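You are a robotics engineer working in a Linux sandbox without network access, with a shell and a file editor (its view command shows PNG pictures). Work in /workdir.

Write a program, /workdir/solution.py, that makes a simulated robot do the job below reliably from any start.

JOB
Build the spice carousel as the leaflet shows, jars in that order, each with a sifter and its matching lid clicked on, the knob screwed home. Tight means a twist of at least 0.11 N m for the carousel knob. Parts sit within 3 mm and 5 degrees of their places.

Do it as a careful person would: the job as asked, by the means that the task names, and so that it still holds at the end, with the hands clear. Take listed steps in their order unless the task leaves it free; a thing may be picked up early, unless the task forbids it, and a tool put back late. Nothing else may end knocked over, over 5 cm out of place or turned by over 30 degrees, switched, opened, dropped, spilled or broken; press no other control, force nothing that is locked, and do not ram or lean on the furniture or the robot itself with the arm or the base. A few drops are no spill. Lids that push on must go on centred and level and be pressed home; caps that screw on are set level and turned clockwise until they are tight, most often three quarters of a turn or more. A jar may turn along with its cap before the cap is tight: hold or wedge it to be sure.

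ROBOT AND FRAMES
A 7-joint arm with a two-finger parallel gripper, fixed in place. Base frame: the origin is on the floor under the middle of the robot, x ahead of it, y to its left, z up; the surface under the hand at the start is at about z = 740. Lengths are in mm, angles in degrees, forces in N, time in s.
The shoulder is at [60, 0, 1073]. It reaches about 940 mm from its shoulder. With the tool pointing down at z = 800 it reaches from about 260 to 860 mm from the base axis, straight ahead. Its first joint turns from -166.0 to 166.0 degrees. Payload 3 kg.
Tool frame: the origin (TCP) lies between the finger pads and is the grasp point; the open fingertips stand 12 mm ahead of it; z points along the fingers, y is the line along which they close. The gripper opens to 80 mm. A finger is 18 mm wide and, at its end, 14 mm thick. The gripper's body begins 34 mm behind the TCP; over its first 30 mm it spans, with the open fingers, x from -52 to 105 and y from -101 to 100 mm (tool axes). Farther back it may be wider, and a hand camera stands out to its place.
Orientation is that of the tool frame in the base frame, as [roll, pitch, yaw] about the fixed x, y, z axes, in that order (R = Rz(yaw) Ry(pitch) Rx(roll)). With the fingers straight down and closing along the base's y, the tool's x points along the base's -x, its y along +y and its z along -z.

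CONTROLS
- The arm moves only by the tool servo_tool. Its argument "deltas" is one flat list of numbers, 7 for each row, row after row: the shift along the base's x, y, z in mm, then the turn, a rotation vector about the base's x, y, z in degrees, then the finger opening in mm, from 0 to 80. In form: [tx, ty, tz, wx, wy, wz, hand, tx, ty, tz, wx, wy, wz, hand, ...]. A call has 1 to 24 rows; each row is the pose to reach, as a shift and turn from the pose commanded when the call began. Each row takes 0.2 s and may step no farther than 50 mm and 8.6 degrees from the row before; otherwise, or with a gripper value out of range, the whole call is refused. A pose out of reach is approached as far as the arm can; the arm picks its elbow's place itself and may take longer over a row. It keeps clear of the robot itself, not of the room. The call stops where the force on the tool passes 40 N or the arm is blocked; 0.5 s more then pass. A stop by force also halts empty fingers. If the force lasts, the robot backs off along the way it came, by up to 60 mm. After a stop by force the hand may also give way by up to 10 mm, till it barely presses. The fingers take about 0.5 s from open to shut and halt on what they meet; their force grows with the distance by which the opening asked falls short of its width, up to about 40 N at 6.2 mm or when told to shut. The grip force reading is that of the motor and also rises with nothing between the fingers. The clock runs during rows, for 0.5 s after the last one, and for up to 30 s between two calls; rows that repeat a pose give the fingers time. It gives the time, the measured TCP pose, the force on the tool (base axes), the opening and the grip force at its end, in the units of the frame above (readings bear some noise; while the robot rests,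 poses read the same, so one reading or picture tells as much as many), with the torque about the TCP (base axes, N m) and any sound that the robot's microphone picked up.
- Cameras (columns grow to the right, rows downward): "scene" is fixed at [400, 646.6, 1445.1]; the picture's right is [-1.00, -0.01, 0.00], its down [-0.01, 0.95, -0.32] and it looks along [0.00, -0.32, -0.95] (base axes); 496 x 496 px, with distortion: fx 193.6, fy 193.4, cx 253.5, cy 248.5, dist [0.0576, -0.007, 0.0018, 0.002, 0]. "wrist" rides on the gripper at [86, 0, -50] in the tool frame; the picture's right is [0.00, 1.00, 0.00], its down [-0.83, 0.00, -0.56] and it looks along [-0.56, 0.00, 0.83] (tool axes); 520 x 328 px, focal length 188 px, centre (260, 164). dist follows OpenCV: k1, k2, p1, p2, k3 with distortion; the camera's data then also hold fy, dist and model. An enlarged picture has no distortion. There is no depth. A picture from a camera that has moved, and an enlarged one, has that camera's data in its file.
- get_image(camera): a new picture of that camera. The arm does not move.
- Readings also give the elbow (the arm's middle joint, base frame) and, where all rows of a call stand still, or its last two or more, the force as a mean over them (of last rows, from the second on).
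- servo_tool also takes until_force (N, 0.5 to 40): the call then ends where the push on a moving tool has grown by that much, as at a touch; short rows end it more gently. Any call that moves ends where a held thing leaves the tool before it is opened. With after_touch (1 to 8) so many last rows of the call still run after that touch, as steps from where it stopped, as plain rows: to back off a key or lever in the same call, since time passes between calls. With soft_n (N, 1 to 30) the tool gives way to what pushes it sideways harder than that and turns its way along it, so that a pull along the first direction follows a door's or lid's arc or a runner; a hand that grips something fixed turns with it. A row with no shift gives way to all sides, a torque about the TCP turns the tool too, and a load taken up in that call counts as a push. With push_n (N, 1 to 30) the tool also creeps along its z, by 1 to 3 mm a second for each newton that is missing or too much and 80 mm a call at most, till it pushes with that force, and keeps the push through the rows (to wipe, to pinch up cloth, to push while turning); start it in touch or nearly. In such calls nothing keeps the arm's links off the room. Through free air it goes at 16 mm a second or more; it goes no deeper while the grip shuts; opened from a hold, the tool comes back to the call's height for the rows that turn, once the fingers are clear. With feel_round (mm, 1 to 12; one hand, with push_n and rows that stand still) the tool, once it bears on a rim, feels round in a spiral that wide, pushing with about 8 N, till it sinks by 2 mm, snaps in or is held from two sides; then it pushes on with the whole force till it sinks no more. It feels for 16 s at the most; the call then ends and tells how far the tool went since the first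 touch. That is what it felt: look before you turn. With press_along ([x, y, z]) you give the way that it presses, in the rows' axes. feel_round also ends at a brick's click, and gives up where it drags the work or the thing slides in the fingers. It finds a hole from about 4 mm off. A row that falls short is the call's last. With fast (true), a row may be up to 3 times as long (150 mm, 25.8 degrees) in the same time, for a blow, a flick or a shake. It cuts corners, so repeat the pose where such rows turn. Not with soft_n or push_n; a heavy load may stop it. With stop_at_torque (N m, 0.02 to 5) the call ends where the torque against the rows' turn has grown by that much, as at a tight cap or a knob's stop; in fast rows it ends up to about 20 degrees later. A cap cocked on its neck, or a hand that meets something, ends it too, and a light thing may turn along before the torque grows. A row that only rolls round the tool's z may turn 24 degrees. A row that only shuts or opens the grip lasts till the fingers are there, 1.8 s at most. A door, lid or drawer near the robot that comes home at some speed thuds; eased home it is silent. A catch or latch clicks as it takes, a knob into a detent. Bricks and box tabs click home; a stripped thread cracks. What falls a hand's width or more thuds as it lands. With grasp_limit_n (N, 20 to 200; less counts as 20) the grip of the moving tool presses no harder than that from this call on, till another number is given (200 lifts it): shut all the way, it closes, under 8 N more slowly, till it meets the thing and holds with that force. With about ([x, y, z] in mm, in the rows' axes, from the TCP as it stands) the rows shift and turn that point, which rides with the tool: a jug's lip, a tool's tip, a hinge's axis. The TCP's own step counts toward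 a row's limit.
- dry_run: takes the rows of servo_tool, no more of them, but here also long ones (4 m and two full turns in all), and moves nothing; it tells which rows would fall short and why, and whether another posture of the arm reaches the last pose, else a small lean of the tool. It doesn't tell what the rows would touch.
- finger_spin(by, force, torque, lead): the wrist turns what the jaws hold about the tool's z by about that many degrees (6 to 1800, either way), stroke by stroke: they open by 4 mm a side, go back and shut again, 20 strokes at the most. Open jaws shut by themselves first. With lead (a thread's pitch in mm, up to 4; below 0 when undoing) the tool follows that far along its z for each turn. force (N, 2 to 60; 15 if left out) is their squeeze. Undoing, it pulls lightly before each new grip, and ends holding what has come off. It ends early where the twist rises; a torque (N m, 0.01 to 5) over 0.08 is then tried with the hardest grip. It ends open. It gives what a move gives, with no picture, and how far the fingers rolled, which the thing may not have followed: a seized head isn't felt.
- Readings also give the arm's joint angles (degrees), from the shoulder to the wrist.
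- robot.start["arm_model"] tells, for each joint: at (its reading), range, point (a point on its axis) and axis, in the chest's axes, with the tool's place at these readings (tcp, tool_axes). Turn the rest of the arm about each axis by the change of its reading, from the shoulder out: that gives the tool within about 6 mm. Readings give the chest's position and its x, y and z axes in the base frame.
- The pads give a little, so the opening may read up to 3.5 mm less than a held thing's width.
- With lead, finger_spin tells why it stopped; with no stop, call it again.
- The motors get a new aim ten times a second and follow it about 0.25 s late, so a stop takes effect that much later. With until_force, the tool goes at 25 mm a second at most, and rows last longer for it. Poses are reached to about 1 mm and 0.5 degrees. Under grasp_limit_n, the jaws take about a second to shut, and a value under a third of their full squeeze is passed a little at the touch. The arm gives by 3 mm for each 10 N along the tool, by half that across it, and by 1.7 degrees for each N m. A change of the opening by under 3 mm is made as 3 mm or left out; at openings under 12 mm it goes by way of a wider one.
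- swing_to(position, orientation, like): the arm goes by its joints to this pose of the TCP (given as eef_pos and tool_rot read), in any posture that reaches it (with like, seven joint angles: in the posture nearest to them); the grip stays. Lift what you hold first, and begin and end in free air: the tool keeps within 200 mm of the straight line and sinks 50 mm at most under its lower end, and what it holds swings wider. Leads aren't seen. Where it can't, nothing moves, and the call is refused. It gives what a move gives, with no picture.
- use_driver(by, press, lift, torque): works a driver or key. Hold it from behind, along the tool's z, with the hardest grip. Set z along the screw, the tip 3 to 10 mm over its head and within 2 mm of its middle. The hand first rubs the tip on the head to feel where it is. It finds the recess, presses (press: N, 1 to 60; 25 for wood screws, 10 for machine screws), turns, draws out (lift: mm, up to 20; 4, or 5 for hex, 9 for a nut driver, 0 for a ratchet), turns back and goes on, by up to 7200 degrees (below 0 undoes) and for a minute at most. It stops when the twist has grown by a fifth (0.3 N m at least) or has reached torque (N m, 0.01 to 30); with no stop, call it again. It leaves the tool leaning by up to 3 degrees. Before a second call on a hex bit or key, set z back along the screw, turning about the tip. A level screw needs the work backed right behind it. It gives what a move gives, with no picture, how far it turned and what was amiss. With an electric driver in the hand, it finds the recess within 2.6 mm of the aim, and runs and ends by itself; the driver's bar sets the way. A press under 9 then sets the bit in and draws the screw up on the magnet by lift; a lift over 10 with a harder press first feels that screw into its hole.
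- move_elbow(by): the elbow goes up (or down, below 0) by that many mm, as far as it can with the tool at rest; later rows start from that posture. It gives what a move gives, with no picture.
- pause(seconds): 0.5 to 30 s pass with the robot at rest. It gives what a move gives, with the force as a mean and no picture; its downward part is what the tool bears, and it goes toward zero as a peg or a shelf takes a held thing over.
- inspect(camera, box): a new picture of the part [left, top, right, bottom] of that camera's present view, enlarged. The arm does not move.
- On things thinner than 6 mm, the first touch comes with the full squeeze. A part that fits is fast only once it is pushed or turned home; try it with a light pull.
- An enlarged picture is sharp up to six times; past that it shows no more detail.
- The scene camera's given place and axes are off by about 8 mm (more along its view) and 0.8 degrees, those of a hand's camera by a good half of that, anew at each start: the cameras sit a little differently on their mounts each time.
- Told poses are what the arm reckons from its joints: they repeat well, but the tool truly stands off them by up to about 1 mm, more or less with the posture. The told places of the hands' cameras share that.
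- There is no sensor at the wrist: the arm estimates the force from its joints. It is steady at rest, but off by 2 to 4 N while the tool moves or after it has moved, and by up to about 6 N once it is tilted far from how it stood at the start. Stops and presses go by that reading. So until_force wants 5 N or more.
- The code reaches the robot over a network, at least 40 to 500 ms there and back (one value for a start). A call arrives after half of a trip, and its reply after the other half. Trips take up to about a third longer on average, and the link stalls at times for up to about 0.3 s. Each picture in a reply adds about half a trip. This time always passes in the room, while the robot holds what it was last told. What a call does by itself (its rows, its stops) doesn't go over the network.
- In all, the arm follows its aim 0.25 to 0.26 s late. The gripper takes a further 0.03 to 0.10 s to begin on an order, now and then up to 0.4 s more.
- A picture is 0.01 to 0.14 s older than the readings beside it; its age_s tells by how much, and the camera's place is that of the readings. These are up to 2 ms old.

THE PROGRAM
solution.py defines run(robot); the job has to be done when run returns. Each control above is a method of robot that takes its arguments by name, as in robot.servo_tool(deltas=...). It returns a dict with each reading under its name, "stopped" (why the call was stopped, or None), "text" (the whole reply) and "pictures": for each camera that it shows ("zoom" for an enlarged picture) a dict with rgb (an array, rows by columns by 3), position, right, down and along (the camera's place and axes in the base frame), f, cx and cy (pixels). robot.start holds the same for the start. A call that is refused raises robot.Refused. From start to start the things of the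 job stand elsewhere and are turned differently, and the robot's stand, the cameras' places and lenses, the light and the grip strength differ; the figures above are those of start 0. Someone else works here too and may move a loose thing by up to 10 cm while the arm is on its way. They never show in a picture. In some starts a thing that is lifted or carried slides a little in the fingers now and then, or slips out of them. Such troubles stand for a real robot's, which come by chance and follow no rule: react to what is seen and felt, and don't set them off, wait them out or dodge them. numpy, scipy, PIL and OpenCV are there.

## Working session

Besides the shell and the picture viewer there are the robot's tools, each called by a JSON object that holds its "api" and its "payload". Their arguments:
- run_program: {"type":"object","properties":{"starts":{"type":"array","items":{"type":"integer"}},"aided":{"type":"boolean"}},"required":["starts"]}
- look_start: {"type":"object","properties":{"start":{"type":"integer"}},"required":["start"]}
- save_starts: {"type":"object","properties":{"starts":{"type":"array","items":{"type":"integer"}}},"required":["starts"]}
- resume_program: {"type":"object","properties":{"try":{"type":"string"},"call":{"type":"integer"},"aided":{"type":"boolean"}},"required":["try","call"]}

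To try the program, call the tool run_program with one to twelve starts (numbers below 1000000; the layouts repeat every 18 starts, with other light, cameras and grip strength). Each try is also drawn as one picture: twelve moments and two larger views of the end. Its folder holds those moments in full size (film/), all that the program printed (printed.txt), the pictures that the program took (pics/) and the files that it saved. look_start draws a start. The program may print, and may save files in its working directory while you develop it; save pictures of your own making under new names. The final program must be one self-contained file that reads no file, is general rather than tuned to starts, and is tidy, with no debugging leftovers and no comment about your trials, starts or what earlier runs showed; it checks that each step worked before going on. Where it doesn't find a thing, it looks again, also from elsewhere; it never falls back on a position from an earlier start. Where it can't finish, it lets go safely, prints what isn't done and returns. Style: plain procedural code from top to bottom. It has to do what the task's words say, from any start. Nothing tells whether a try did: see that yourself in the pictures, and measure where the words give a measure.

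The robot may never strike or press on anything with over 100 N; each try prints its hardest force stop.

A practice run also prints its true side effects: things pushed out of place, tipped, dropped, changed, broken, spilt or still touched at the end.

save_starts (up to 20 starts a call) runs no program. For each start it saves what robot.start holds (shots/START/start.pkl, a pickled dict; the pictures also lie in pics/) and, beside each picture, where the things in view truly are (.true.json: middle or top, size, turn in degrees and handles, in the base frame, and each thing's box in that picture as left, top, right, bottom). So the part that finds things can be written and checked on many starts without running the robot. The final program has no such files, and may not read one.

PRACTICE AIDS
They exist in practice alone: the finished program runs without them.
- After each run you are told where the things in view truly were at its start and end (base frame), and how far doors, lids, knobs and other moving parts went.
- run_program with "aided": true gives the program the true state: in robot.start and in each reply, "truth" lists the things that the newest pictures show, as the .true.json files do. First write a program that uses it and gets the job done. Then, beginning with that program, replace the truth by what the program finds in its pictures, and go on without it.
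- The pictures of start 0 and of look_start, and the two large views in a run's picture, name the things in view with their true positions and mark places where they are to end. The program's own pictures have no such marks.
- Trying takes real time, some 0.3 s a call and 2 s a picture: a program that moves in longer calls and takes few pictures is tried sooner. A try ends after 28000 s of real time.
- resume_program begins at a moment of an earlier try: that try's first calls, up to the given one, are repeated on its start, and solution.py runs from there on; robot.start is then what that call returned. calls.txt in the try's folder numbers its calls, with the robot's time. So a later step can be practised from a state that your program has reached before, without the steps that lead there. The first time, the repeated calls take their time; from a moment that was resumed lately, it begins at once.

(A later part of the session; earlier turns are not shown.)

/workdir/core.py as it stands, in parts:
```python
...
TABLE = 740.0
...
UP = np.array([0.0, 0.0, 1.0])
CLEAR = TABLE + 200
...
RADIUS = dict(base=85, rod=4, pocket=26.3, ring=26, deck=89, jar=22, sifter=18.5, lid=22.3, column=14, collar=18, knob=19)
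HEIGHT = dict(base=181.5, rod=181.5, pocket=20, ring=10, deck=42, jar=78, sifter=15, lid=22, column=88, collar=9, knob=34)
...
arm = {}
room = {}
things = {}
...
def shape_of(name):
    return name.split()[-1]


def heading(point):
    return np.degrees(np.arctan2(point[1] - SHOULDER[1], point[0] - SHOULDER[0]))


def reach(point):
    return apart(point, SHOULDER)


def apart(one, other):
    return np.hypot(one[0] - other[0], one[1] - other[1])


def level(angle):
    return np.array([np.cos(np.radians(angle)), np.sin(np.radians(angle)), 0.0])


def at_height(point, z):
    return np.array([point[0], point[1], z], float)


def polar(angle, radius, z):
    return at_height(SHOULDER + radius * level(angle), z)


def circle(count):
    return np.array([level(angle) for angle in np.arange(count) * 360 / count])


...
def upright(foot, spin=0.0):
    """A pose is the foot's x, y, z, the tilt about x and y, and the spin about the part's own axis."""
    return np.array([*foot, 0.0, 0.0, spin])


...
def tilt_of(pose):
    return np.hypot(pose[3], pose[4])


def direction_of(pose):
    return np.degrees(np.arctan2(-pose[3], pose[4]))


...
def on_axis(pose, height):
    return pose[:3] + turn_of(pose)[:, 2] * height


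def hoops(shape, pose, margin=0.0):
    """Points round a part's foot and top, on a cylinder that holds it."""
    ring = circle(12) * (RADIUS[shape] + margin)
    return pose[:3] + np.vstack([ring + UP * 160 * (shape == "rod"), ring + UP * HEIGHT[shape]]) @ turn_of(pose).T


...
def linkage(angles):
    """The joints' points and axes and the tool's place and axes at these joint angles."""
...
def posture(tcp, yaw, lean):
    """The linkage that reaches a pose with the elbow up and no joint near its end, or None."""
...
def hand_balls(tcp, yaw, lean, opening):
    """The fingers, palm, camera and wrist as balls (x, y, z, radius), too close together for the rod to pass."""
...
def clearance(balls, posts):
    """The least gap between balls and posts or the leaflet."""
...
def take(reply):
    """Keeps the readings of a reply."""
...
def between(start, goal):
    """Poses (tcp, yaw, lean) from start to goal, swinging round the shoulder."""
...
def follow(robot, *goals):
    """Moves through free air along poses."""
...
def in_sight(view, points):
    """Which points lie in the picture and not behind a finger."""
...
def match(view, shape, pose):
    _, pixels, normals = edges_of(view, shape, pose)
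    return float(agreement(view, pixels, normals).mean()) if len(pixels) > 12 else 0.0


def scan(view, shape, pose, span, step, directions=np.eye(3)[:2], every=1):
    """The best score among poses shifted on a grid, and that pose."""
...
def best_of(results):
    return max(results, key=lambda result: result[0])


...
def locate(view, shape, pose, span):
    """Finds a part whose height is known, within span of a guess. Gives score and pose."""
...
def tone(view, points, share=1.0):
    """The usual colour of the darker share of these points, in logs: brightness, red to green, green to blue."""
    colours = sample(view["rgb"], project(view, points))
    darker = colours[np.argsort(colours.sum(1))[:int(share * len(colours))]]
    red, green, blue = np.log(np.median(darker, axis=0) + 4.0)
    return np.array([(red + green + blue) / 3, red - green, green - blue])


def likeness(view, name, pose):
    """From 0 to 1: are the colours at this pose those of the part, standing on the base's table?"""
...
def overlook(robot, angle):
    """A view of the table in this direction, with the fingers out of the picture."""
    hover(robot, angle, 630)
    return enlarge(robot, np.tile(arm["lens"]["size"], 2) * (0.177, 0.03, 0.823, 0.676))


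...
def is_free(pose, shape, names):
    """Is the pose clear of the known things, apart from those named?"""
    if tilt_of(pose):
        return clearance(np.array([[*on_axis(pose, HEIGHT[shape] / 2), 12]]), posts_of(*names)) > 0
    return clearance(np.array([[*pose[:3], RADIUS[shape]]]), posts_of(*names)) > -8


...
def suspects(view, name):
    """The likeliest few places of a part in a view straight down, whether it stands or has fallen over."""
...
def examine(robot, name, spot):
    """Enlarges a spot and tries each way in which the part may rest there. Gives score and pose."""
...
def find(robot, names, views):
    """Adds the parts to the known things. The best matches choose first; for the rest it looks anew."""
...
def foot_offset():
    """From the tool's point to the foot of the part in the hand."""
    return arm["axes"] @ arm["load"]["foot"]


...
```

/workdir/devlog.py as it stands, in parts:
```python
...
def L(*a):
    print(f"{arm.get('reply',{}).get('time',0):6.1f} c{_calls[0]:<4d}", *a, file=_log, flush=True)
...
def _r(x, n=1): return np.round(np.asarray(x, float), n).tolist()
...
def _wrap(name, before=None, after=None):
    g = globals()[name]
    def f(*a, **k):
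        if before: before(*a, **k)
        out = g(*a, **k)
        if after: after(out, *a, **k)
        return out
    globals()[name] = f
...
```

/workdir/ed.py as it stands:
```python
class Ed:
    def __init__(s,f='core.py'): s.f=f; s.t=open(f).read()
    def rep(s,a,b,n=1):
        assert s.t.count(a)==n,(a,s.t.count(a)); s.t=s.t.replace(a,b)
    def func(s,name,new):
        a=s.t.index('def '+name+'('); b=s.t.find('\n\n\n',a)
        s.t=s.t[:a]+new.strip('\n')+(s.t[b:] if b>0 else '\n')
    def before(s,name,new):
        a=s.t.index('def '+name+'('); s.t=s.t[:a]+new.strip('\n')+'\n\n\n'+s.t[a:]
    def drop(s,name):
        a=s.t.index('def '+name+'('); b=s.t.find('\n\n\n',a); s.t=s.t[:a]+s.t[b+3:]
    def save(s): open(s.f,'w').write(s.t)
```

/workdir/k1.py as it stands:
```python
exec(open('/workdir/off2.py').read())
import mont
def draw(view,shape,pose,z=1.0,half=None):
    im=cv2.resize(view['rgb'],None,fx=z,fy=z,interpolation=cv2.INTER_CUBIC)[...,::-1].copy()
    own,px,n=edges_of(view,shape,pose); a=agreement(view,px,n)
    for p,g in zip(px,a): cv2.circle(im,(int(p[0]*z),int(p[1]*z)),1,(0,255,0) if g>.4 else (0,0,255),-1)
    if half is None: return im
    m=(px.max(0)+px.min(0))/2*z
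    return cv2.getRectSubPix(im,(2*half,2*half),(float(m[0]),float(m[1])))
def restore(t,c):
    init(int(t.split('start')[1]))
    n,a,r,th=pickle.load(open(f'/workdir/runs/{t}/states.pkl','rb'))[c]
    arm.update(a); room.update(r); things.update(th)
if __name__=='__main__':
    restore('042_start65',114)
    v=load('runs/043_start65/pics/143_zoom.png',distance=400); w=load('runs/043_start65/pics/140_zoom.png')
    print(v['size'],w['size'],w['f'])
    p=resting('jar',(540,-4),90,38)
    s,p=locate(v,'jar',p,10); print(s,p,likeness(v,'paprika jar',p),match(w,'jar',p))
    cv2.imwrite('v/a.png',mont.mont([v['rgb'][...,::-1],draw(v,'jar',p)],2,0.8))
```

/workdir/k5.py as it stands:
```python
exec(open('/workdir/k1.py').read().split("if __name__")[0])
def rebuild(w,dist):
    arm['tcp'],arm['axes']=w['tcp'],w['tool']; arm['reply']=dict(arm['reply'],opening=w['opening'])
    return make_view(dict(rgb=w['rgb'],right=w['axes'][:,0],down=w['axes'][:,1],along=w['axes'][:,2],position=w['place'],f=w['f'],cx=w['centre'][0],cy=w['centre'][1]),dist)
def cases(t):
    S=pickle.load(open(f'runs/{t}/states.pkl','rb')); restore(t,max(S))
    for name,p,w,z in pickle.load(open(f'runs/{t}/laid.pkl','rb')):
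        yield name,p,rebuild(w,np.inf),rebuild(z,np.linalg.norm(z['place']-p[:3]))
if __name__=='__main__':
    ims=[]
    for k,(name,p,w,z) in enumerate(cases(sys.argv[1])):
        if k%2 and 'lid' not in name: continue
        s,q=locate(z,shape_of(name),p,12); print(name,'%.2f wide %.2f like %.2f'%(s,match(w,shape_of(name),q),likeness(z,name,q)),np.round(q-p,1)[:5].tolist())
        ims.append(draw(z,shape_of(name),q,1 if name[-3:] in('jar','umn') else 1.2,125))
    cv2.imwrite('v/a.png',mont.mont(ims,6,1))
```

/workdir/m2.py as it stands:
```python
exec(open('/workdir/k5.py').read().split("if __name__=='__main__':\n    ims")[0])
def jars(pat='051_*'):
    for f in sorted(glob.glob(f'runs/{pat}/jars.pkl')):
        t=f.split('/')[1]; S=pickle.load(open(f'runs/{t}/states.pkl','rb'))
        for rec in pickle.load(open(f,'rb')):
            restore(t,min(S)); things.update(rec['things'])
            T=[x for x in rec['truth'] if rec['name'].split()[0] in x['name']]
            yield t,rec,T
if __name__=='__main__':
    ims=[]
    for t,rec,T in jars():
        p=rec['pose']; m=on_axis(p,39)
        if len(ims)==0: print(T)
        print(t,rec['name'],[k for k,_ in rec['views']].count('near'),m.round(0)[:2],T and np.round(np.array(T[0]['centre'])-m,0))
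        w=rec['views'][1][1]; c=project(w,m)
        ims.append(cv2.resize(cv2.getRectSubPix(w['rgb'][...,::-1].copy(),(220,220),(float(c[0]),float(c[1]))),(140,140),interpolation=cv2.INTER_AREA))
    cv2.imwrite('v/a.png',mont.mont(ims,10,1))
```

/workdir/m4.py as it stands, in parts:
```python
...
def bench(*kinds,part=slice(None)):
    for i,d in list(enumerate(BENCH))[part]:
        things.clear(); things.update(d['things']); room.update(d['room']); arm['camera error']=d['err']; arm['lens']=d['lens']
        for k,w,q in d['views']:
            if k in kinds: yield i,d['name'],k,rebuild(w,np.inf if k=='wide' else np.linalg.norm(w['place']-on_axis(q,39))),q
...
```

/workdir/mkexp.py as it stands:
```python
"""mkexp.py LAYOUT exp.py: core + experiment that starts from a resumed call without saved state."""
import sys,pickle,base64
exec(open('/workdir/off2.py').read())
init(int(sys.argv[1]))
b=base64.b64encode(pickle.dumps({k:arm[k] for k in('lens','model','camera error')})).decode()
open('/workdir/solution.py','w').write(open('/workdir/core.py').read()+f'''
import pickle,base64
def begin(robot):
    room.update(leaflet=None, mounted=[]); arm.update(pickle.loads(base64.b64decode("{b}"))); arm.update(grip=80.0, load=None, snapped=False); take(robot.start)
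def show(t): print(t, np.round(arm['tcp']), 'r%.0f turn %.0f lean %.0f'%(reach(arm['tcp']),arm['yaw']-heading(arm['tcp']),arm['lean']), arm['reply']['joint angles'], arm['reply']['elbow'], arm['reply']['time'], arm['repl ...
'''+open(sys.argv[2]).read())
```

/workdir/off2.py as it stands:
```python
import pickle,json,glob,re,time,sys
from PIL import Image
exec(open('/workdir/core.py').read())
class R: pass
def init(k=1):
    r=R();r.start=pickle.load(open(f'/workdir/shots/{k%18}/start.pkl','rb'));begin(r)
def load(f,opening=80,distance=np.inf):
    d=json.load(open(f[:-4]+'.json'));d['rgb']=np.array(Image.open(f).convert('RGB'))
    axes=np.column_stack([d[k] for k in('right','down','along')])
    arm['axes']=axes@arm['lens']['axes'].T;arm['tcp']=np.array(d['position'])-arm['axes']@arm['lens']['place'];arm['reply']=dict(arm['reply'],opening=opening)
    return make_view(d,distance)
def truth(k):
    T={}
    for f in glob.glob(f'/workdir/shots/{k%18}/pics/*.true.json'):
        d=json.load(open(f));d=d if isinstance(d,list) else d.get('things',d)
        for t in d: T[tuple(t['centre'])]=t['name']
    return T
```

```bash
cd /workdir && python3 - <<'E'
import glob,re,numpy as np
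A=[]
for f in glob.glob('runs/05[02]*/log.txt')+glob.glob('runs/042*/log.txt'):
    for l in open(f):
        if 'elbow' in l:
            a,b=[eval(x) for x in re.findall(r'\[[^\]]*\]',l)[:2]]
            A.append((a[1],a[2],b[1],b[2]))
            if abs(b[2])>55: print(f[5:17],l[:14],a[:3],b[:3])
A=np.array(A);print(len(A),np.percentile(abs(A[:,1]),[50,90,99,100]),np.percentile(abs(A[:,3]),[50,90,99,100]))
E
cat > x5.py <<'E'
def run(robot):
    begin(robot); arm['grip']=0.0; show('start')
    yaw, lean = arm['yaw'], arm['lean']
    places = [polar(heading(arm['tcp']), radius, TABLE + 320) for radius in range(400, 701, 20)]
    places = [(links[1][2][2], place) for place in places for links in [posture(place, yaw, lean)] if links]
    print([(round(reach(p)), round(np.degrees(np.arccos(abs(v))))) for v,p in places], places[0][0])
    tcp = max(places,key=lambda p:abs(p[0]))[1]
    follow(robot,(tcp,yaw,lean)); show('in')
    take(robot.move_elbow(by=300)); show('elbow')
    r=arm['reply']; a=np.array(r['joint angles'])
    out=take(robot.swing_to(position=r['eef_pos'],orientation=r['tool_rot'],like=[heading(tcp),0,0,*a[3:]])); show('swung'); print(out['text'])
    b=np.array(out['joint angles'])
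    for t in np.linspace(0,1,7):
        _,_,p,T=linkage(a+(b-a)*t); print(np.round(p-arm['tcp']), np.round(np.degrees(np.linalg.norm(cv2.Rodrigues(T@arm['axes'].T)[0]))))
    follow(robot,(polar(heading(tcp),700,1000),yaw,lean)); show('out')
    take(robot.move_elbow(by=150)); show('elbow')
E
python3 mkexp.py 6 x5.py
```

```text
052_start85/  599.0 c374    [-72.8, 2.0, 70.7] [-72.8, 2.0, 70.7]
052_start78/    7.5 c3      [99.2, 31.9, 57.3] [99.2, 31.9, 57.2]
052_start78/  316.2 c166    [163.7, -65.5, -110.6] [163.7, -65.4, -110.6]
052_start78/  330.4 c175    [126.4, -65.5, -74.2] [104.6, -26.8, -61.4]
050_start76/    7.5 c3      [100.5, 36.4, 64.5] [100.4, 36.4, 64.5]
050_start76/  597.6 c144    [99.3, 33.3, 60.7] [99.3, 33.3, 60.7]
050_start76/  627.2 c147    [104.6, 47.0, 76.9] [104.6, 47.0, 76.9]
050_start67/  643.7 c371    [-73.1, 1.8, 71.2] [-73.1, 1.8, 71.2]
050_start74/  130.7 c67     [47.5, 0.2, -56.0] [47.6, 0.2, -56.0]
050_start74/  156.2 c81     [119.8, 16.4, -99.1] [123.2, 10.1, -102.7]
050_start74/  169.8 c90     [129.9, 19.1, -135.9] [143.9, 14.7, -151.2]
050_start74/  203.3 c105    [84.7, -35.5, -130.4] [107.5, -25.9, -155.1]
050_start74/  218.4 c114    [144.9, -42.8, -130.4] [156.0, -36.4, -148.3]
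050_start74/  236.6 c126    [134.9, -64.9, -136.0] [138.8, -61.9, -148.1]
050_start74/  250.8 c135    [138.0, -44.0, -112.0] [162.7, -26.3, -148.9]
050_start74/  270.6 c147    [134.1, -63.8, -134.7] [143.8, -58.0, -159.4]
050_start74/  289.2 c157    [97.6, -34.0, -83.2] [89.2, -13.6, -79.9]
050_start74/  306.3 c169    [133.2, 32.2, -142.0] [138.3, 30.2, -150.1]
050_start74/  325.4 c179    [76.9, 41.5, -98.4] [114.7, 4.9, -126.3]
050_start74/  343.1 c191    [126.6, -35.6, -141.5] [131.9, -33.6, -148.1]
050_start74/  355.9 c200    [111.6, -22.4, -122.9] [121.0, -18.3, -133.7]
050_start74/  372.7 c212    [134.9, -48.2, -141.8] [149.6, -42.8, -163.4]
050_start74/  384.3 c221    [118.5, -28.2, -126.4] [140.9, -20.3, -151.4]
050_start74/  406.5 c234    [115.6, -69.0, -129.2] [127.1, -60.6, -157.2]
050_start74/  418.5 c243    [94.3, -44.0, -127.3] [122.5, -31.2, -163.3]
050_start74/  429.6 c249    [93.3, -48.4, -122.9] [121.7, -32.8, -160.9]
050_start74/  443.5 c258    [134.5, -29.7, -119.5] [147.9, -21.8, -136.1]
050_start74/  459.4 c270    [61.5, -10.8, -110.3] [78.6, -5.3, -125.2]
050_start74/  472.9 c279    [125.0, -18.0, -111.0] [129.8, -14.6, -116.7]
050_start74/  490.6 c291    [148.3, -62.9, -130.8] [156.6, -56.6, -151.4]
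050_start74/  503.2 c300    [80.1, -18.5, -89.9] [83.5, -4.3, -93.5]
050_start74/  520.1 c312    [128.7, -63.5, -143.8] [132.4, -61.3, -152.8]
050_start74/  532.6 c321    [99.5, -20.7, -113.3] [103.8, -17.5, -117.8]
050_start74/  546.8 c333    [94.8, -18.6, -124.5] [106.9, -14.6, -137.3]
050_start74/  559.2 c342    [124.9, -25.5, -133.6] [134.7, -22.2, -144.5]
050_start74/  578.6 c356    [102.4, -24.0, -139.3] [114.0, -21.0, -152.2]
050_start74/  595.7 c366    [128.9, -37.1, -111.2] [151.7, -21.0, -140.6]
050_start74/  617.0 c380    [81.2, 7.5, -129.9] [81.1, 7.4, -129.8]
050_start74/  631.0 c389    [112.3, 0.1, -108.8] [112.2, 0.0, -108.8]
050_start74/  655.1 c404    [125.2, -37.9, -136.8] [144.7, -31.2, -162.0]
050_start74/  668.5 c413    [104.9, -2.1, -115.2] [104.9, -2.1, -115.2]
050_start74/  694.9 c428    [118.4, -70.2, -111.3] [143.6, -47.6, -159.6]
050_start74/  708.4 c437    [84.0, -16.2, -98.0] [85.1, -12.1, -98.3]
050_start74/  727.7 c451    [149.4, -34.7, -126.1] [161.3, -28.0, -141.4]
050_start74/  739.6 c460    [86.3, -30.7, -77.6] [71.8, -14.1, -67.5]
042_start55/  594.3 c383    [65.1, 24.6, -83.3] [48.9, 7.4, -63.6]
042_start55/  610.8 c395    [47.7, 8.8, -56.6] [47.7, 8.8, -56.6]
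042_start57/  155.2 c84     [121.8, 10.7, -109.5] [121.8, 10.8, -109.5]
042_start57/  190.9 c105    [126.9, 12.7, -115.5] [126.9, 12.7, -115.4]
042_start57/  207.9 c116    [78.9, 8.0, -62.7] [78.9, 8.0, -62.7]
042_start58/   24.6 c24     [99.5, 32.7, 59.0] [99.5, 32.7, 58.9]
042_start58/  626.5 c397    [99.5, 32.8, 59.0] [99.6, 32.7, 58.9]
501 [ 32.8  61.7 136.8 143.8] [ 28.4  56.6 159.4 163.4]
```

{"api": "resume_program", "payload": {"try": "053_start96", "call": 173}}

```text
start 96: the program ran to its end; ended at 331 s after 5 calls; force stops 0; side effects: spice jar pepper is still touched; picture: runs/056_start96/film.png
truly, at the start (base frame, mm): carousel base middle [389.0, 402.0, 831.0], turned -88.0 degrees; glide ring middle [250.0, 515.0, 745.0], turned 74.0 degrees; carousel deck middle [216.0, 780.0, 761.0], turned -125.0 degrees; carousel column middle [585.0, 607.0, 784.0], turned -9.0 degrees; brass carousel collar middle [-7.0, 738.0, 744.0], turned 44.0 degrees; sage spice jar middle [819.0, 267.0, 779.0], turned -148.0 degrees; spice sifter middle [329.0, 246.0, 747.0], turned -133.0 degrees; paprika spice jar middle [765.0, 199.0, 779.0], turned -112.0 degrees; spice sifter middle [798.0, 449.0, 747.0], turned -99.0 degrees; turmeric spice jar middle [621.0, 383.0, 779.0], turned -121.0 degrees; spice sifter middle [660.0, 522.0, 747.0], turned 0.0 degrees; garlic spice jar middle [916.0, 167.0, 779.0], turned -59.0 degrees; spice sifter middle [579.0, 325.0, 747.0], turned 99.0 degrees; pepper spice jar middle [724.0, 409.0, 779.0], turned -142.0 degrees; spice sifter middle [533.0, 510.0, 747.0], turned 3.0 degrees; carousel knob middle [384.0, 639.0, 757.0], turned 140.0 degrees
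truly, at the end (base frame, mm): carousel base middle [389.0, 402.0, 831.0], turned -88.0 degrees; carousel deck middle [388.0, 402.0, 789.0], turned -124.0 degrees; carousel column middle [585.0, 607.0, 784.0], turned -9.0 degrees; brass carousel collar middle [-7.0, 738.0, 744.0], turned 44.0 degrees; sage spice jar middle [446.0, 405.0, 815.0], turned 157.0 degrees; spice sifter middle [329.0, 246.0, 747.0], turned -133.0 degrees; paprika spice jar middle [403.0, 459.0, 815.0], turned -82.0 degrees; spice sifter middle [798.0, 449.0, 747.0], turned -99.0 degrees; turmeric spice jar middle [341.0, 434.0, 815.0], turned -1.0 degrees; spice sifter middle [660.0, 522.0, 747.0], turned 0.0 degrees; garlic spice jar middle [344.0, 367.0, 815.0], turned 5.0 degrees; spice sifter middle [579.0, 325.0, 747.0], turned 99.0 degrees; pepper spice jar middle [638.0, 394.0, 982.0], turned 159.0 degrees; spice sifter middle [533.0, 510.0, 747.0], turned 3.0 degrees; carousel knob middle [384.0, 639.0, 757.0], turned 140.0 degrees; green spice lid middle [490.0, 636.0, 751.0], turned 146.0 degrees
start [651. 401. 999.] r714 turn 126 lean 25 [163.5, -70.9, -91.2, 92.1, -96.0, 90.2, -84.5] [370.0, -6.0, 1175.0] 320.9 44.2
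[(400, 31), (420, 27), (440, 23), (460, 20), (480, 16), (500, 12), (520, 9), (540, 6), (560, 3), (580, 1), (600, 4), (620, 7), (640, 11), (660, 14), (680, 17), (700, 21)] 0.8560894718571125
in [ 540.  326. 1060.] r580 turn 126 lean 25 [143.2, -66.2, -76.3, 118.0, -86.9, 96.3, -77.0] [333.0, -103.8, 1218.0] 322.6 44.2
elbow [ 540.  326. 1061.] r580 turn 126 lean 25 [136.3, -9.4, -95.2, 122.1, -40.9, 51.5, -95.1] [160.0, 18.9, 1383.0] 324.7 44.2
swung [ 541.  326. 1061.] r581 turn 126 lean 25 [64.4, 1.0, -26.0, 123.2, -29.2, 46.4, -102.7] [127.0, 56.0, 1388.1] 328.6 44.2
time: 328.6
eef_pos: [540.9, 325.7, 1060.8]
tool_rot: [179.8, -24.9, -20.2]
wrist_force: [-0.4, 0.4, -1.3]
wrist_torque: [0.08, -0.26, 0.07]
opening: 44.2
finger_force: 29.8
joint angles: [64.4, 1.0, -26.0, 123.2, -29.2, 46.4, -102.7]
elbow: [127.0, 56.0, 1388.1]
chest position: [-0.1, -0.1, 1073.2]
chest axes: [[1.0, 0.0, 0.0], [0.0, 1.0, 0.0], [0.0, 0.0, 1.0]]
[-1.  0.  0.] 0.0
[-1. -1. 18.] 2.0
[-1. -1. 28.] 3.0
[-1. -1. 31.] 3.0
[-1. -0. 27.] 3.0
[-1. -0. 16.] 2.0
[-0. -0.  0.] 0.0
out [ 638.  394. 1000.] r699 turn 126 lean 25 [57.7, 25.9, -22.6, 100.7, -16.7, 42.9, -110.5] [197.0, 158.0, 1324.1] 330.3 44.2
elbow [ 638.  394. 1000.] r699 turn 126 lean 25 [57.7, 25.9, -22.6, 100.7, -16.8, 43.0, -110.5] [197.0, 158.0, 1324.1] 331.2 44.2
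```

```bash
cd /workdir && cat > e9.py <<'E'
from ed import Ed
e=Ed()
e.func('travel','''
def is_twisted():
    return abs(arm["reply"]["joint angles"][2]) > 85


def untwist(robot):
    """Swings the upper arm back where it has rolled over. With the elbow above the shoulder, the tool hardly moves."""
    yaw, lean = arm["yaw"], arm["lean"]
    places = [polar(heading(arm["tcp"]), radius, TABLE + 320) for radius in range(400, 701, 20)]
    postures = [(posture(place, yaw, lean), place) for place in places]
    tcp = best_of([(-1.0, places[8])] + [(links[1][2] @ UP, place) for links, place in postures if links])[1]
    follow(robot, (aloft(arm["tcp"]), yaw, lean), (tcp, yaw, lean))
    reply = take(robot.move_elbow(by=300))
    with suppress(robot.Refused):
        take(robot.swing_to(position=reply["eef_pos"], orientation=reply["tool_rot"],
                            like=[float(heading(tcp)), 0, 0, *reply["joint angles"][3:]]))


def aloft(tcp):
    """The place above this one where the hand and its load pass over everything on the table."""
    return at_height(tcp, max(tcp[2], CLEAR + max(15, np.linalg.norm(foot_offset()) if arm["load"] else 0)))


def cross(robot, tcp, yaw, lean):
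    """Goes up, and across to above a pose, clear of the leaflet."""
    first, last, inward = (aloft(arm["tcp"]), arm["yaw"], arm["lean"]), (aloft(tcp), yaw, lean), []
    if not all(posture(*pose) and clearance(hand_balls(*pose, 80), np.zeros((0, 4))) > 40 for pose in between(first, last)):
        inward = [(polar(heading(p), np.clip(reach(p), 480, 640), p[2]), turn, np.clip(slant, 0, 38))
                  for p, turn, slant in (first, last)]
    follow(robot, first, *inward, last)
    if abs(arm["reply"]["joint angles"][2]) > 25:
        take(robot.move_elbow(by=150))


def travel(robot, tcp, yaw, lean):
    """Goes up, across and down, and arrives with the elbow up."""
    try:
        cross(robot, tcp, yaw, lean)
    except Trouble:
        if arm["reply"]["stopped"] or not is_twisted():
            raise
    if is_twisted():
        untwist(robot)
        cross(robot, tcp, yaw, lean)
    if np.linalg.norm(tcp - arm["tcp"]) > 2:
        follow(robot, (tcp, yaw, lean))
''')
e.rep('import cv2\n','from contextlib import suppress\n\nimport cv2\n')
e.before('suspects','''
def runs_on(view, shape, pose):
    """Does a pose fit as well some way off to both sides? Then it fits a long line, and not a part."""
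    size, score = max(RADIUS[shape], HEIGHT[shape] / 2), match(view, shape, pose)
    scores = [scan(view, shape, pose + upright(size * level(direction_of(pose) + turn)), 2, 0.5)[0] for turn in (0, 90, 180, 270)]
    return max(scores) > 0.8 * score
''')
e.save()
E
python3 e9.py && cat m4.py | head -70 && cat x2.py | head -50
```

```text
exec(open('/workdir/m2.py').read().split("if __name__=='__main__':\n    ims")[0])
init(1)
BENCH=pickle.load(open('bench.pkl','rb'))
def bench(*kinds,part=slice(None)):
    for i,d in list(enumerate(BENCH))[part]:
        things.clear(); things.update(d['things']); room.update(d['room']); arm['camera error']=d['err']; arm['lens']=d['lens']
        for k,w,q in d['views']:
            if k in kinds: yield i,d['name'],k,rebuild(w,np.inf if k=='wide' else np.linalg.norm(w['place']-on_axis(q,39))),q
if __name__=='__main__':
    from collections import defaultdict
    for kind in ('wide','zoom','near','close'):
        A=defaultdict(list); sc=[]
        for i,name,k,v,q in bench(kind):
            own,px,n=edges_of(v,'jar',q)
            if len(own)<60: continue
            a=agreement(v,px,n); sc.append(a.mean())
            eye=(camera_of(v)[0]-q[:3])@turn_of(q)
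            r=np.hypot(own[:,0],own[:,1]).round(1); z=own[:,2].round(1)
            front=(own[:,:2]@eye[:2])/np.linalg.norm(eye[:2])/r
            for rr,zz,f,aa in zip(r,z,front,a):
                key=(rr,zz,'front' if f>.6 else 'back' if f<-.6 else 'side') if zz in(0,4,60,67,78.2) else (rr,-1,'sil')
                A[key].append(aa)
        print(kind,len(sc),np.percentile(sc,[0,5,25,50,75]).round(2))
        print('  ','; '.join(f'{k[0]},{k[1]},{k[2]} n{len(a)/len(sc):.0f} {np.mean(a):.2f}' for k,a in sorted(A.items())))

_pg = plan_grip
_laid = {}
def topple(robot, name, flip=False):
    global plan_grip
    shape = shape_of(name)
    def fake(n, posts):
        if n != name: return _pg(n, posts)
        off = UP * (44 if shape in ('jar', 'column') else hold_height(shape, 55) if shape != 'sifter' else 16.3)
        for lean in (55, -35):
            gap, yaw = choose_yaw(things[n][:3] + off, lean, spread(shape), posts)
            if gap > 2: return dict(yaw=yaw, lean=lean, opening=spread(shape), offset=off, turn=90 * np.sign(lean), tilt=-90 * np.sign(lean))
    if not fake(name, posts_of(name)):
        L('SKIP', name); return
    plan_grip = fake
    pick(robot, name)
    plan_grip = _pg
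    foot = arm['load']['foot']
    _sg = globals()['let_go']
    def lg(robot, shape):
        p = resting(shape, arm['tcp'], arm['load']['tilt'], arm['yaw']); p[:2] = (arm['tcp'] + arm['axes'] @ foot)[:2]
        things[name] = p
        _sg(robot, shape)
    globals()['let_go'] = lg
    set_down(robot)
    if flip:
        p = things[name]; d = np.degrees(np.arctan2(-p[3], p[4]))
        tcp = on_axis(p, HEIGHT[shape] - 16.5)
        for lean, turn, only in ((55, 90, d + 180), (-35, -90, d)):
            gap, yaw = choose_yaw(tcp, lean, spread(shape), posts_of(name), only=only)
            if gap > 2: break
        if gap <= 2:
            globals()['let_go'] = _sg; _laid[name] = things[name].copy(); L('LAID only', name); return
        arm['grip'] = spread(shape)
        travel(robot, tcp + UP * 50, yaw, lean)
        shift(robot, tcp - arm['tcp'], step=4, until_force=9)
        set_grip(robot, 0)
        L('flip grip', arm['reply']['opening'])
        arm['load'] = dict(name=name, foot=(p[:3] - arm['tcp']) @ arm['axes'] * (1, 0, 1), spin=0, lean=lean - turn, tilt=180)
        shift(robot, UP * 20, step=10)
        def lg2(robot, shape):
            things[name] = resting(shape, arm['tcp'], 180, 0)
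            _sg(robot, shape)
        globals()['let_go'] = lg2
        set_down(robot)
    globals()['let_go'] = _sg
    _laid[name] = things[name].copy()
    L('LAID', name, _r(things[name]))
def shoot(robot):
    out = []
```

```bash
cd /workdir && cat > e10.py <<'E'
from ed import Ed
e=Ed()
e.func('runs_on','''
def runs_on(view, shape, pose):
    """Does a lying part's pose fit as well some way off? Then it fits a long line, such as the table's edge."""
    ways = [max(RADIUS[shape], HEIGHT[shape] / 2) * level(direction_of(pose) + turn) for turn in (0, 90, 180, 270)]
    return 0 < tilt_of(pose) < 150 and any(
        scan(view, shape, pose + upright(way), 2, 0.5)[0] > 0.8 * match(view, shape, pose) for way in ways)
''')
e.save()
E
python3 e10.py && cat > t89.py <<'E'
exec(open('/workdir/off2.py').read())
init(17)
P='runs/053_start89/pics/'
room['table tone']=tone(load(P+'047_zoom.png'),np.array([656,-40,740.])+125*circle(24))
for n in (58,60,62,70,73,77,82,84,86,122,124,127,178,180,182,187,189,191):
    v=load(P+'%03d_zoom.png'%n,distance=400)
    spot=v['place']+v['axes'][:,2]*(TABLE+5-v['place'][2])/v['axes'][2,2]
    look=lambda *a:v
    out=[]
    for name in ('ring','collar','pepper lid','column','garlic jar','sage sifter'):
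        s,p=examine(None,name,spot); sh=shape_of(name)
        size=max(RADIUS[sh],HEIGHT[sh]/2)
        ratio=max(scan(v,sh,p+upright(size*level(direction_of(p)+t)),2,.5)[0] for t in(0,90,180,270))/max(match(v,sh,p),1e-3)
        out.append('%s %.2f/%d/%.1f'%(sh,s,tilt_of(p),ratio) if s>.2 else '')
    print(n,np.round(spot[:2]),' '.join(out),flush=True)
E
OMP_NUM_THREADS=1 python3 t89.py
```

```text
58 [ 241. -445.]   lid 0.58/88/0.9 column 0.33/88/1.5  
60 [ 236. -447.]  collar 0.70/89/1.0 lid 0.49/89/1.0 column 0.33/89/1.0  
62 [ 218. -454.]      
70 [ 126. -476.]      
73 [  71. -481.]      
77 [ 128. -475.]      
82 [ 477. -610.]   lid 0.43/85/1.6 column 0.27/89/1.4  sifter 0.23/70/1.2
84 [ 311. -408.]      
86 [ 310. -410.]      
122 [ 257. -439.]      
124 [ 482. -607.]    column 0.24/84/1.3  
127 [ 320. -404.]      
178 [ 300. -415.]    column 0.33/80/1.6  
180 [ 425. -607.]    column 0.28/83/2.0 jar 0.34/88/0.8 
182 [ 403. -338.]      
187 [ 276. -431.]      
189 [ 267. -432.]   lid 0.36/89/0.4 column 0.44/84/0.8  
191 [ 211. -456.]      
```

```bash
cd /workdir && sed -n 50,90p x2.py; ls runs/*/laid.pkl; sed -n 1,30p m2.py
```

```text
    out = []
    for name, p in _laid.items():
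        for turn in (-7, 4):
            wide = overlook(robot, heading(p) + turn)
            shape = shape_of(name)
            z = look(robot, shape, upright(at_height(on_axis(p, HEIGHT[shape] / 2), TABLE)), 45 if shape in ('jar', 'column') else 25)
            out.append((name, p, *[{k: v for k, v in w.items() if k not in ('smooth', 'field')} for w in (wide, z)]))
    _pickle.dump(out, open('laid.pkl', 'wb'))
def mount(robot, name):
    if name != 'ring': return
    for n, flip in _TODO:
        try:
            topple(robot, n, flip); _save(robot, 'laid')
        except Trouble as t:
            L('FAILED', n, t); free_hand(robot)
    shoot(robot)
    _save(robot, 'laid')
runs/045_start55/laid.pkl
runs/046_start59/laid.pkl
exec(open('/workdir/k5.py').read().split("if __name__=='__main__':\n    ims")[0])
def jars(pat='051_*'):
    for f in sorted(glob.glob(f'runs/{pat}/jars.pkl')):
        t=f.split('/')[1]; S=pickle.load(open(f'runs/{t}/states.pkl','rb'))
        for rec in pickle.load(open(f,'rb')):
            restore(t,min(S)); things.update(rec['things'])
            T=[x for x in rec['truth'] if rec['name'].split()[0] in x['name']]
            yield t,rec,T
if __name__=='__main__':
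    ims=[]
    for t,rec,T in jars():
        p=rec['pose']; m=on_axis(p,39)
        if len(ims)==0: print(T)
        print(t,rec['name'],[k for k,_ in rec['views']].count('near'),m.round(0)[:2],T and np.round(np.array(T[0]['centre'])-m,0))
        w=rec['views'][1][1]; c=project(w,m)
        ims.append(cv2.resize(cv2.getRectSubPix(w['rgb'][...,::-1].copy(),(220,220),(float(c[0]),float(c[1]))),(140,140),interpolation=cv2.INTER_AREA))
    cv2.imwrite('v/a.png',mont.mont(ims,10,1))
```

```bash
cd /workdir && cat > e11.py <<'E'
from ed import Ed
e=Ed()
e.rep('''        if score > 0.17 and all(apart(middle, spot) > max(15, HEIGHT[shape] / 3) for spot in spots):
            spots.append(middle)
    return spots[:3]''','''        new = all(apart(middle, spot) > max(15, HEIGHT[shape] / 3) for spot in spots)
        if score > 0.17 and len(spots) < 3 and new and not runs_on(view, shape, pose):
            spots.append(middle)
    return spots''')
e.rep('''    return score * likeness(view, name, pose) * (unhidden and is_free(pose, shape, gone)), pose''',
'''    possible = unhidden and is_free(pose, shape, gone) and not runs_on(view, shape, pose)
    return score * likeness(view, name, pose) * possible, pose''')
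e.rep('''    room["headings"] = aim + side * np.arange(-75, 76, 15)
    views = [overlook(robot, angle) for angle in room["headings"]]
    find(robot, ["base", "deck"], views)
    base = things["base"][:3]
''','''    room["headings"] = list(aim + side * np.arange(-75, 76, 15))
    views = [overlook(robot, angle) for angle in room["headings"]]
    find(robot, ["base"], views)
    base = things["base"][:3]
    for angle in aim + np.arange(-135, 136, 15):
        if abs(angle - heading(base)) < 78 < abs(angle - aim) and abs(angle) < 140:
            room["headings"].append(angle)
            views.append(overlook(robot, angle))
    find(robot, ["deck"], views)
''')
e.save()
E
python3 e11.py && cat k5.py | head -40; cat > t90.py <<'E'
exec(open('/workdir/m4.py').read().split("if __name__=='__main__':\n    from")[0])
def ratio(v,sh,p):
    size=max(RADIUS[sh],HEIGHT[sh]/2)
    return max(scan(v,sh,p+upright(size*level(direction_of(p)+t)),2,.5)[0] for t in(0,90,180,270))/max(match(v,sh,p),1e-3)
for kind in ('wide','zoom'):
    r=[ratio(v,'jar',locate(v,'jar',q,3)[1]) for i,name,k,v,q in bench(kind)]
    print(kind,len(r),np.percentile(r,[0,50,75,90,95,100]).round(2),flush=True)
for t in ('045_start55','046_start59'):
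    S=pickle.load(open(f'runs/{t}/states.pkl','rb')); restore(t,max(S))
    for name,p,w,z in pickle.load(open(f'runs/{t}/laid.pkl','rb')):
        if 0<tilt_of(p)<150:
            sh=shape_of(name); out=[]
            for v in (rebuild(w,np.inf),rebuild(z,400)):
                s,q=locate(v,sh,p,12); out.append('%.2f/%.2f'%(s,ratio(v,sh,q)))
            print(t,name,out,flush=True)
E
OMP_NUM_THREADS=1 python3 t90.py
```

```text
exec(open('/workdir/k1.py').read().split("if __name__")[0])
def rebuild(w,dist):
    arm['tcp'],arm['axes']=w['tcp'],w['tool']; arm['reply']=dict(arm['reply'],opening=w['opening'])
    return make_view(dict(rgb=w['rgb'],right=w['axes'][:,0],down=w['axes'][:,1],along=w['axes'][:,2],position=w['place'],f=w['f'],cx=w['centre'][0],cy=w['centre'][1]),dist)
def cases(t):
    S=pickle.load(open(f'runs/{t}/states.pkl','rb')); restore(t,max(S))
    for name,p,w,z in pickle.load(open(f'runs/{t}/laid.pkl','rb')):
        yield name,p,rebuild(w,np.inf),rebuild(z,np.linalg.norm(z['place']-p[:3]))
if __name__=='__main__':
    ims=[]
    for k,(name,p,w,z) in enumerate(cases(sys.argv[1])):
        if k%2 and 'lid' not in name: continue
        s,q=locate(z,shape_of(name),p,12); print(name,'%.2f wide %.2f like %.2f'%(s,match(w,shape_of(name),q),likeness(z,name,q)),np.round(q-p,1)[:5].tolist())
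        ims.append(draw(z,shape_of(name),q,1 if name[-3:] in('jar','umn') else 1.2,125))
    cv2.imwrite('v/a.png',mont.mont(ims,6,1))
wide 80 [0.11 0.41 0.51 0.63 0.78 2.21]
zoom 80 [0.17 0.31 0.36 0.42 0.5  0.59]
045_start55 garlic jar ['0.50/0.51', '0.67/0.29']
045_start55 garlic jar ['0.43/0.54', '0.55/0.35']
045_start55 sage jar ['0.46/0.58', '0.61/0.32']
045_start55 sage jar ['0.39/0.62', '0.54/0.31']
045_start55 turmeric jar ['0.60/0.78', '0.67/0.39']
045_start55 turmeric jar ['0.51/0.61', '0.58/0.31']
045_start55 column ['0.79/0.26', '0.94/0.37']
045_start55 column ['0.74/0.21', '0.84/0.32']
045_start55 knob ['0.45/0.80', '0.75/0.63']
045_start55 knob ['0.53/1.01', '0.75/0.61']
045_start55 garlic lid ['0.95/0.35', '0.99/0.31']
045_start55 garlic lid ['0.95/0.35', '0.98/0.29']
045_start55 pepper lid ['0.60/0.26', '0.73/0.28']
045_start55 pepper lid ['0.83/0.56', '0.84/0.41']
045_start55 sage lid ['0.79/0.54', '0.86/0.49']
045_start55 sage lid ['0.84/0.38', '0.93/0.29']
045_start55 paprika lid ['0.87/0.42', '0.96/0.36']
045_start55 paprika lid ['0.92/0.29', '0.94/0.22']
045_start55 turmeric lid ['0.91/0.28', '0.95/0.25']
045_start55 turmeric lid ['0.94/0.53', '0.70/0.59']
045_start55 sage sifter ['0.79/0.33', '0.54/0.40']
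045_start55 sage sifter ['0.87/0.60', '0.84/0.56']
045_start55 garlic sifter ['0.79/0.87', '0.74/0.53']
045_start55 garlic sifter ['0.71/0.38', '0.54/0.69']
045_start55 turmeric sifter ['0.72/0.76', '0.59/0.68']
045_start55 turmeric sifter ['0.89/0.61', '0.76/0.48']
046_start59 knob ['0.69/0.29', '0.72/0.17']
046_start59 knob ['0.73/0.19', '0.75/0.19']
```

```bash
cd /workdir && cat > t90.py <<'E'
exec(open('/workdir/m4.py').read().split("if __name__=='__main__':\n    from")[0])
def ratio(v,sh,p):
    size=max(RADIUS[sh],HEIGHT[sh]/2); m=max(match(v,sh,p),1e-3); out=[]
    for k in (1,1.5,2):
        s=np.array([scan(v,sh,p+upright(k*size*level(direction_of(p)+t)),2,.5)[0] for t in(0,180,90,270)])/m
        out+=[s.max(), s.reshape(2,2).mean(1).max()]
    return out
np.set_printoptions(linewidth=200,suppress=True)
for kind in ('wide','zoom'):
    r=[ratio(v,'jar',locate(v,'jar',q,3)[1]) for i,name,k,v,q in bench(kind) if in_sight(v,hoops('jar',q)).mean()>.8]
    print(kind,len(r),'\n',np.percentile(r,[50,95,100],axis=0).round(2),flush=True)
W,Z=[],[]
for t in ('045_start55','046_start59'):
    S=pickle.load(open(f'runs/{t}/states.pkl','rb')); restore(t,max(S))
    for name,p,w,z in pickle.load(open(f'runs/{t}/laid.pkl','rb')):
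        if 0<tilt_of(p)<150:
            sh=shape_of(name)
            for L_,v in ((W,rebuild(w,np.inf)),(Z,rebuild(z,400))):
                s,q=locate(v,sh,p,12); L_.append(ratio(v,sh,q))
for r in (W,Z): print(len(r),'\n',np.percentile(r,[50,95,100],axis=0).round(2),flush=True)
E
cat > t89.py <<'E'
exec(open('/workdir/off2.py').read())
np.set_printoptions(linewidth=200,suppress=True)
init(17)
P='runs/053_start89/pics/'
room['table tone']=tone(load(P+'047_zoom.png'),np.array([656,-40,740.])+125*circle(24))
def ratio(v,sh,p):
    size=max(RADIUS[sh],HEIGHT[sh]/2); m=max(match(v,sh,p),1e-3); out=[]
    for k in (1,1.5,2):
        s=np.array([scan(v,sh,p+upright(k*size*level(direction_of(p)+t)),2,.5)[0] for t in(0,180,90,270)])/m
        out+=[s.max(), s.reshape(2,2).mean(1).max()]
    return out
def spy(v,sh,p):
    if 0<tilt_of(p)<150: print('     ',sh,np.round(on_axis(p,HEIGHT[sh]/2)[:2]),'%.2f'%match(v,sh,p),np.round(ratio(v,sh,p),2),flush=True)
    return False
runs_on=spy
for n,zs in ((55,(58,60,62)),(79,(82,84,86)),(118,(122,124,127)),(175,(178,180,182))):
    w=load(P+'%03d_zoom.png'%n); print('wide',n)
    spots=suspects(w,'ring')
    for k,spot in zip(zs,spots):
        v=load(P+'%03d_zoom.png'%k,distance=400); look=lambda *a:v
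        print('   zoom',k); s,p=examine(None,'ring',spot); print('      score %.2f'%s)
E
(OMP_NUM_THREADS=1 python3 t90.py > /tmp/a.txt 2>&1 &) ; OMP_NUM_THREADS=1 python3 t89.py; sleep 20; cat /tmp/a.txt
```

```text
wide 55
      ring [ 225. -388.] 0.77 [0.94 0.92 0.87 0.86 0.85 0.84]
      ring [ 103. -333.] 0.64 [1.07 0.96 0.89 0.81 0.69 0.62]
      ring [ 133. -421.] 0.52 [0.95 0.72 0.55 0.28 0.16 0.09]
   zoom 58
      ring [ 225. -375.] 0.72 [0.99 0.99 0.98 0.97 0.99 0.97]
      score 0.16
   zoom 60
      score 0.00
   zoom 62
      score 0.02
wide 79
      ring [ 520. -622.] 0.46 [1.12 1.09 1.1  0.99 1.12 0.56]
      ring [ 266. -622.] 0.56 [0.9  0.61 0.83 0.34 0.81 0.37]
      ring [ 436. -622.] 0.49 [0.98 0.95 0.97 0.89 0.95 0.59]
   zoom 82
      ring [ 528. -644.] 0.56 [1.07 1.03 1.11 1.09 1.16 1.09]
      score 0.30
   zoom 84
      score 0.00
   zoom 86
      score 0.00
wide 118
      ring [ 253. -327.] 0.46 [0.5  0.49 0.09 0.06 0.35 0.19]
      ring [ 241. -275.] 0.44 [1.32 0.83 1.23 0.77 0.18 0.1 ]
      ring [ 523. -624.] 0.50 [ 1.06  0.94  0.71  0.44  0.01 -0.05]
   zoom 122
      score 0.04
   zoom 124
      score 0.00
   zoom 127
      score 0.00
wide 175
      ring [ 226. -357.] 0.46 [0.53 0.52 0.4  0.35 0.28 0.18]
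      ring [ 605. -572.] 0.26 [0.61 0.48 0.83 0.59 0.28 0.18]
      ring [ 481. -623.] 0.47 [1.05 0.97 1.01 0.89 1.03 0.64]
   zoom 178
      ring [ 227. -370.] 0.47 [1.14 0.99 1.1  1.08 1.07 1.07]
      score 0.12
   zoom 180
      score 0.00
   zoom 182
      score 0.00
wide 67 
 [[0.41 0.36 0.27 0.19 0.23 0.16]
 [0.77 0.59 0.42 0.28 0.53 0.3 ]
 [1.88 0.99 0.53 0.45 0.8  0.38]]
zoom 77 
 [[0.31 0.26 0.24 0.18 0.2  0.15]
 [0.48 0.38 0.37 0.27 0.36 0.25]
 [0.58 0.47 0.42 0.3  0.46 0.28]]
28 
 [[0.52 0.44 0.24 0.16 0.15 0.1 ]
 [0.85 0.7  0.64 0.41 0.45 0.38]
 [1.01 0.74 0.73 0.49 0.62 0.53]]
28 
 [[0.35 0.3  0.2  0.14 0.15 0.12]
 [0.66 0.52 0.42 0.29 0.47 0.28]
 [0.69 0.53 0.55 0.38 0.68 0.34]]
```

```bash
cd /workdir && cat > e12.py <<'E'
from ed import Ed
e=Ed()
e.func('runs_on','''
def runs_on(view, shape, pose):
    """Does a lying part's pose fit as well some way off? Then it fits a long line, such as the table's edge."""
    size = max(2 * RADIUS[shape], HEIGHT[shape])
    moved = [pose + upright(0.75 * size * level(direction_of(pose) + turn)) for turn in (0, 90, 180, 270)]
    return 0 < tilt_of(pose) < 150 and any(
        scan(view, shape, other, 2, 0.5)[0] > 0.8 * match(view, shape, pose) for other in moved)
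''')
e.func('untwist','''
def untwist(robot):
    """Swings the upper arm back where it has rolled over. With the elbow above the shoulder, the tool hardly moves."""
    yaw, lean = arm["yaw"], arm["lean"]

    def steepness(place):
        links = posture(place, yaw, lean)
        return links[1][2] @ UP if links else 0.0

    tcp = max((polar(heading(arm["tcp"]), radius, TABLE + 320) for radius in range(400, 701, 20)), key=steepness)
    follow(robot, (aloft(arm["tcp"]), yaw, lean), (tcp, yaw, lean))
    reply = take(robot.move_elbow(by=300))
    with suppress(robot.Refused):
        take(robot.swing_to(position=reply["eef_pos"], orientation=reply["tool_rot"],
                            like=[float(heading(tcp)), 0, 0, *reply["joint angles"][3:]]))
''')
e.save()
E
python3 e12.py && cat >> devlog.py <<'E'
_wrap('untwist', lambda r: L('UNTWIST', arm['reply']['joint angles'], _r(arm['tcp'])), lambda o, r: L('UNTWISTED', arm['reply']['joint angles'], _r(arm['tcp'])))
E
cat core.py devlog.py > solution.py && python3 -m py_compile solution.py && diff core_v3.py core.py
```

```text
1a2,3
> from contextlib import suppress
> 
324,329c326,353
< def travel(robot, tcp, yaw, lean):
<     """Goes up, across above everything on the table and clear of the leaflet, and down."""
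<     z = CLEAR + max(15, np.linalg.norm(foot_offset()) if arm["load"] else 0)
<     first = at_height(arm["tcp"], max(z, arm["tcp"][2])), arm["yaw"], arm["lean"]
<     last = at_height(tcp, max(z, tcp[2])), yaw, lean
<     inward = []
---
> def is_twisted():
>     return abs(arm["reply"]["joint angles"][2]) > 85
> 
> 
> def untwist(robot):
>     """Swings the upper arm back where it has rolled over. With the elbow above the shoulder, the tool hardly moves."""
>     yaw, lean = arm["yaw"], arm["lean"]
> 
>     def steepness(place):
>         links = posture(place, yaw, lean)
>         return links[1][2] @ UP if links else 0.0
> 
>     tcp = max((polar(heading(arm["tcp"]), radius, TABLE + 320) for radius in range(400, 701, 20)), key=steepness)
>     follow(robot, (aloft(arm["tcp"]), yaw, lean), (tcp, yaw, lean))
>     reply = take(robot.move_elbow(by=300))
>     with suppress(robot.Refused):
>         take(robot.swing_to(position=reply["eef_pos"], orientation=reply["tool_rot"],
>                             like=[float(heading(tcp)), 0, 0, *reply["joint angles"][3:]]))
> 
> 
> def aloft(tcp):
>     """The place above this one where the hand and its load pass over everything on the table."""
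>     return at_height(tcp, max(tcp[2], CLEAR + max(15, np.linalg.norm(foot_offset()) if arm["load"] else 0)))
> 
> 
> def cross(robot, tcp, yaw, lean):
>     """Goes up, and across to above a pose, clear of the leaflet."""
>     first, last, inward = (aloft(arm["tcp"]), arm["yaw"], arm["lean"]), (aloft(tcp), yaw, lean), []
335a360,371
> 
> 
> def travel(robot, tcp, yaw, lean):
>     """Goes up, across and down, and arrives with the elbow up."""
>     try:
>         cross(robot, tcp, yaw, lean)
>     except Trouble:
>         if arm["reply"]["stopped"] or not is_twisted():
>             raise
>     if is_twisted():
>         untwist(robot)
>         cross(robot, tcp, yaw, lean)
672a709,716
> def runs_on(view, shape, pose):
>     """Does a lying part's pose fit as well some way off? Then it fits a long line, such as the table's edge."""
>     size = max(2 * RADIUS[shape], HEIGHT[shape])
>     moved = [pose + upright(0.75 * size * level(direction_of(pose) + turn)) for turn in (0, 90, 180, 270)]
>     return 0 < tilt_of(pose) < 150 and any(
>         scan(view, shape, other, 2, 0.5)[0] > 0.8 * match(view, shape, pose) for other in moved)
> 
> 
684c728,729
<         if score > 0.17 and all(apart(middle, spot) > max(15, HEIGHT[shape] / 3) for spot in spots):
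---
>         new = all(apart(middle, spot) > max(15, HEIGHT[shape] / 3) for spot in spots)
>         if score > 0.17 and len(spots) < 3 and new and not runs_on(view, shape, pose):
686c731
<     return spots[:3]
---
>     return spots
719c764,765
<     return score * likeness(view, name, pose) * (unhidden and is_free(pose, shape, gone)), pose
---
>     possible = unhidden and is_free(pose, shape, gone) and not runs_on(view, shape, pose)
>     return score * likeness(view, name, pose) * possible, pose
838c884
<     room["headings"] = aim + side * np.arange(-75, 76, 15)
---
>     room["headings"] = list(aim + side * np.arange(-75, 76, 15))
840c886
<     find(robot, ["base", "deck"], views)
---
>     find(robot, ["base"], views)
841a888,892
>     for angle in aim + np.arange(-135, 136, 15):
>         if abs(angle - heading(base)) < 78 < abs(angle - aim) and abs(angle) < 140:
>             room["headings"].append(angle)
>             views.append(overlook(robot, angle))
>     find(robot, ["deck"], views)
```

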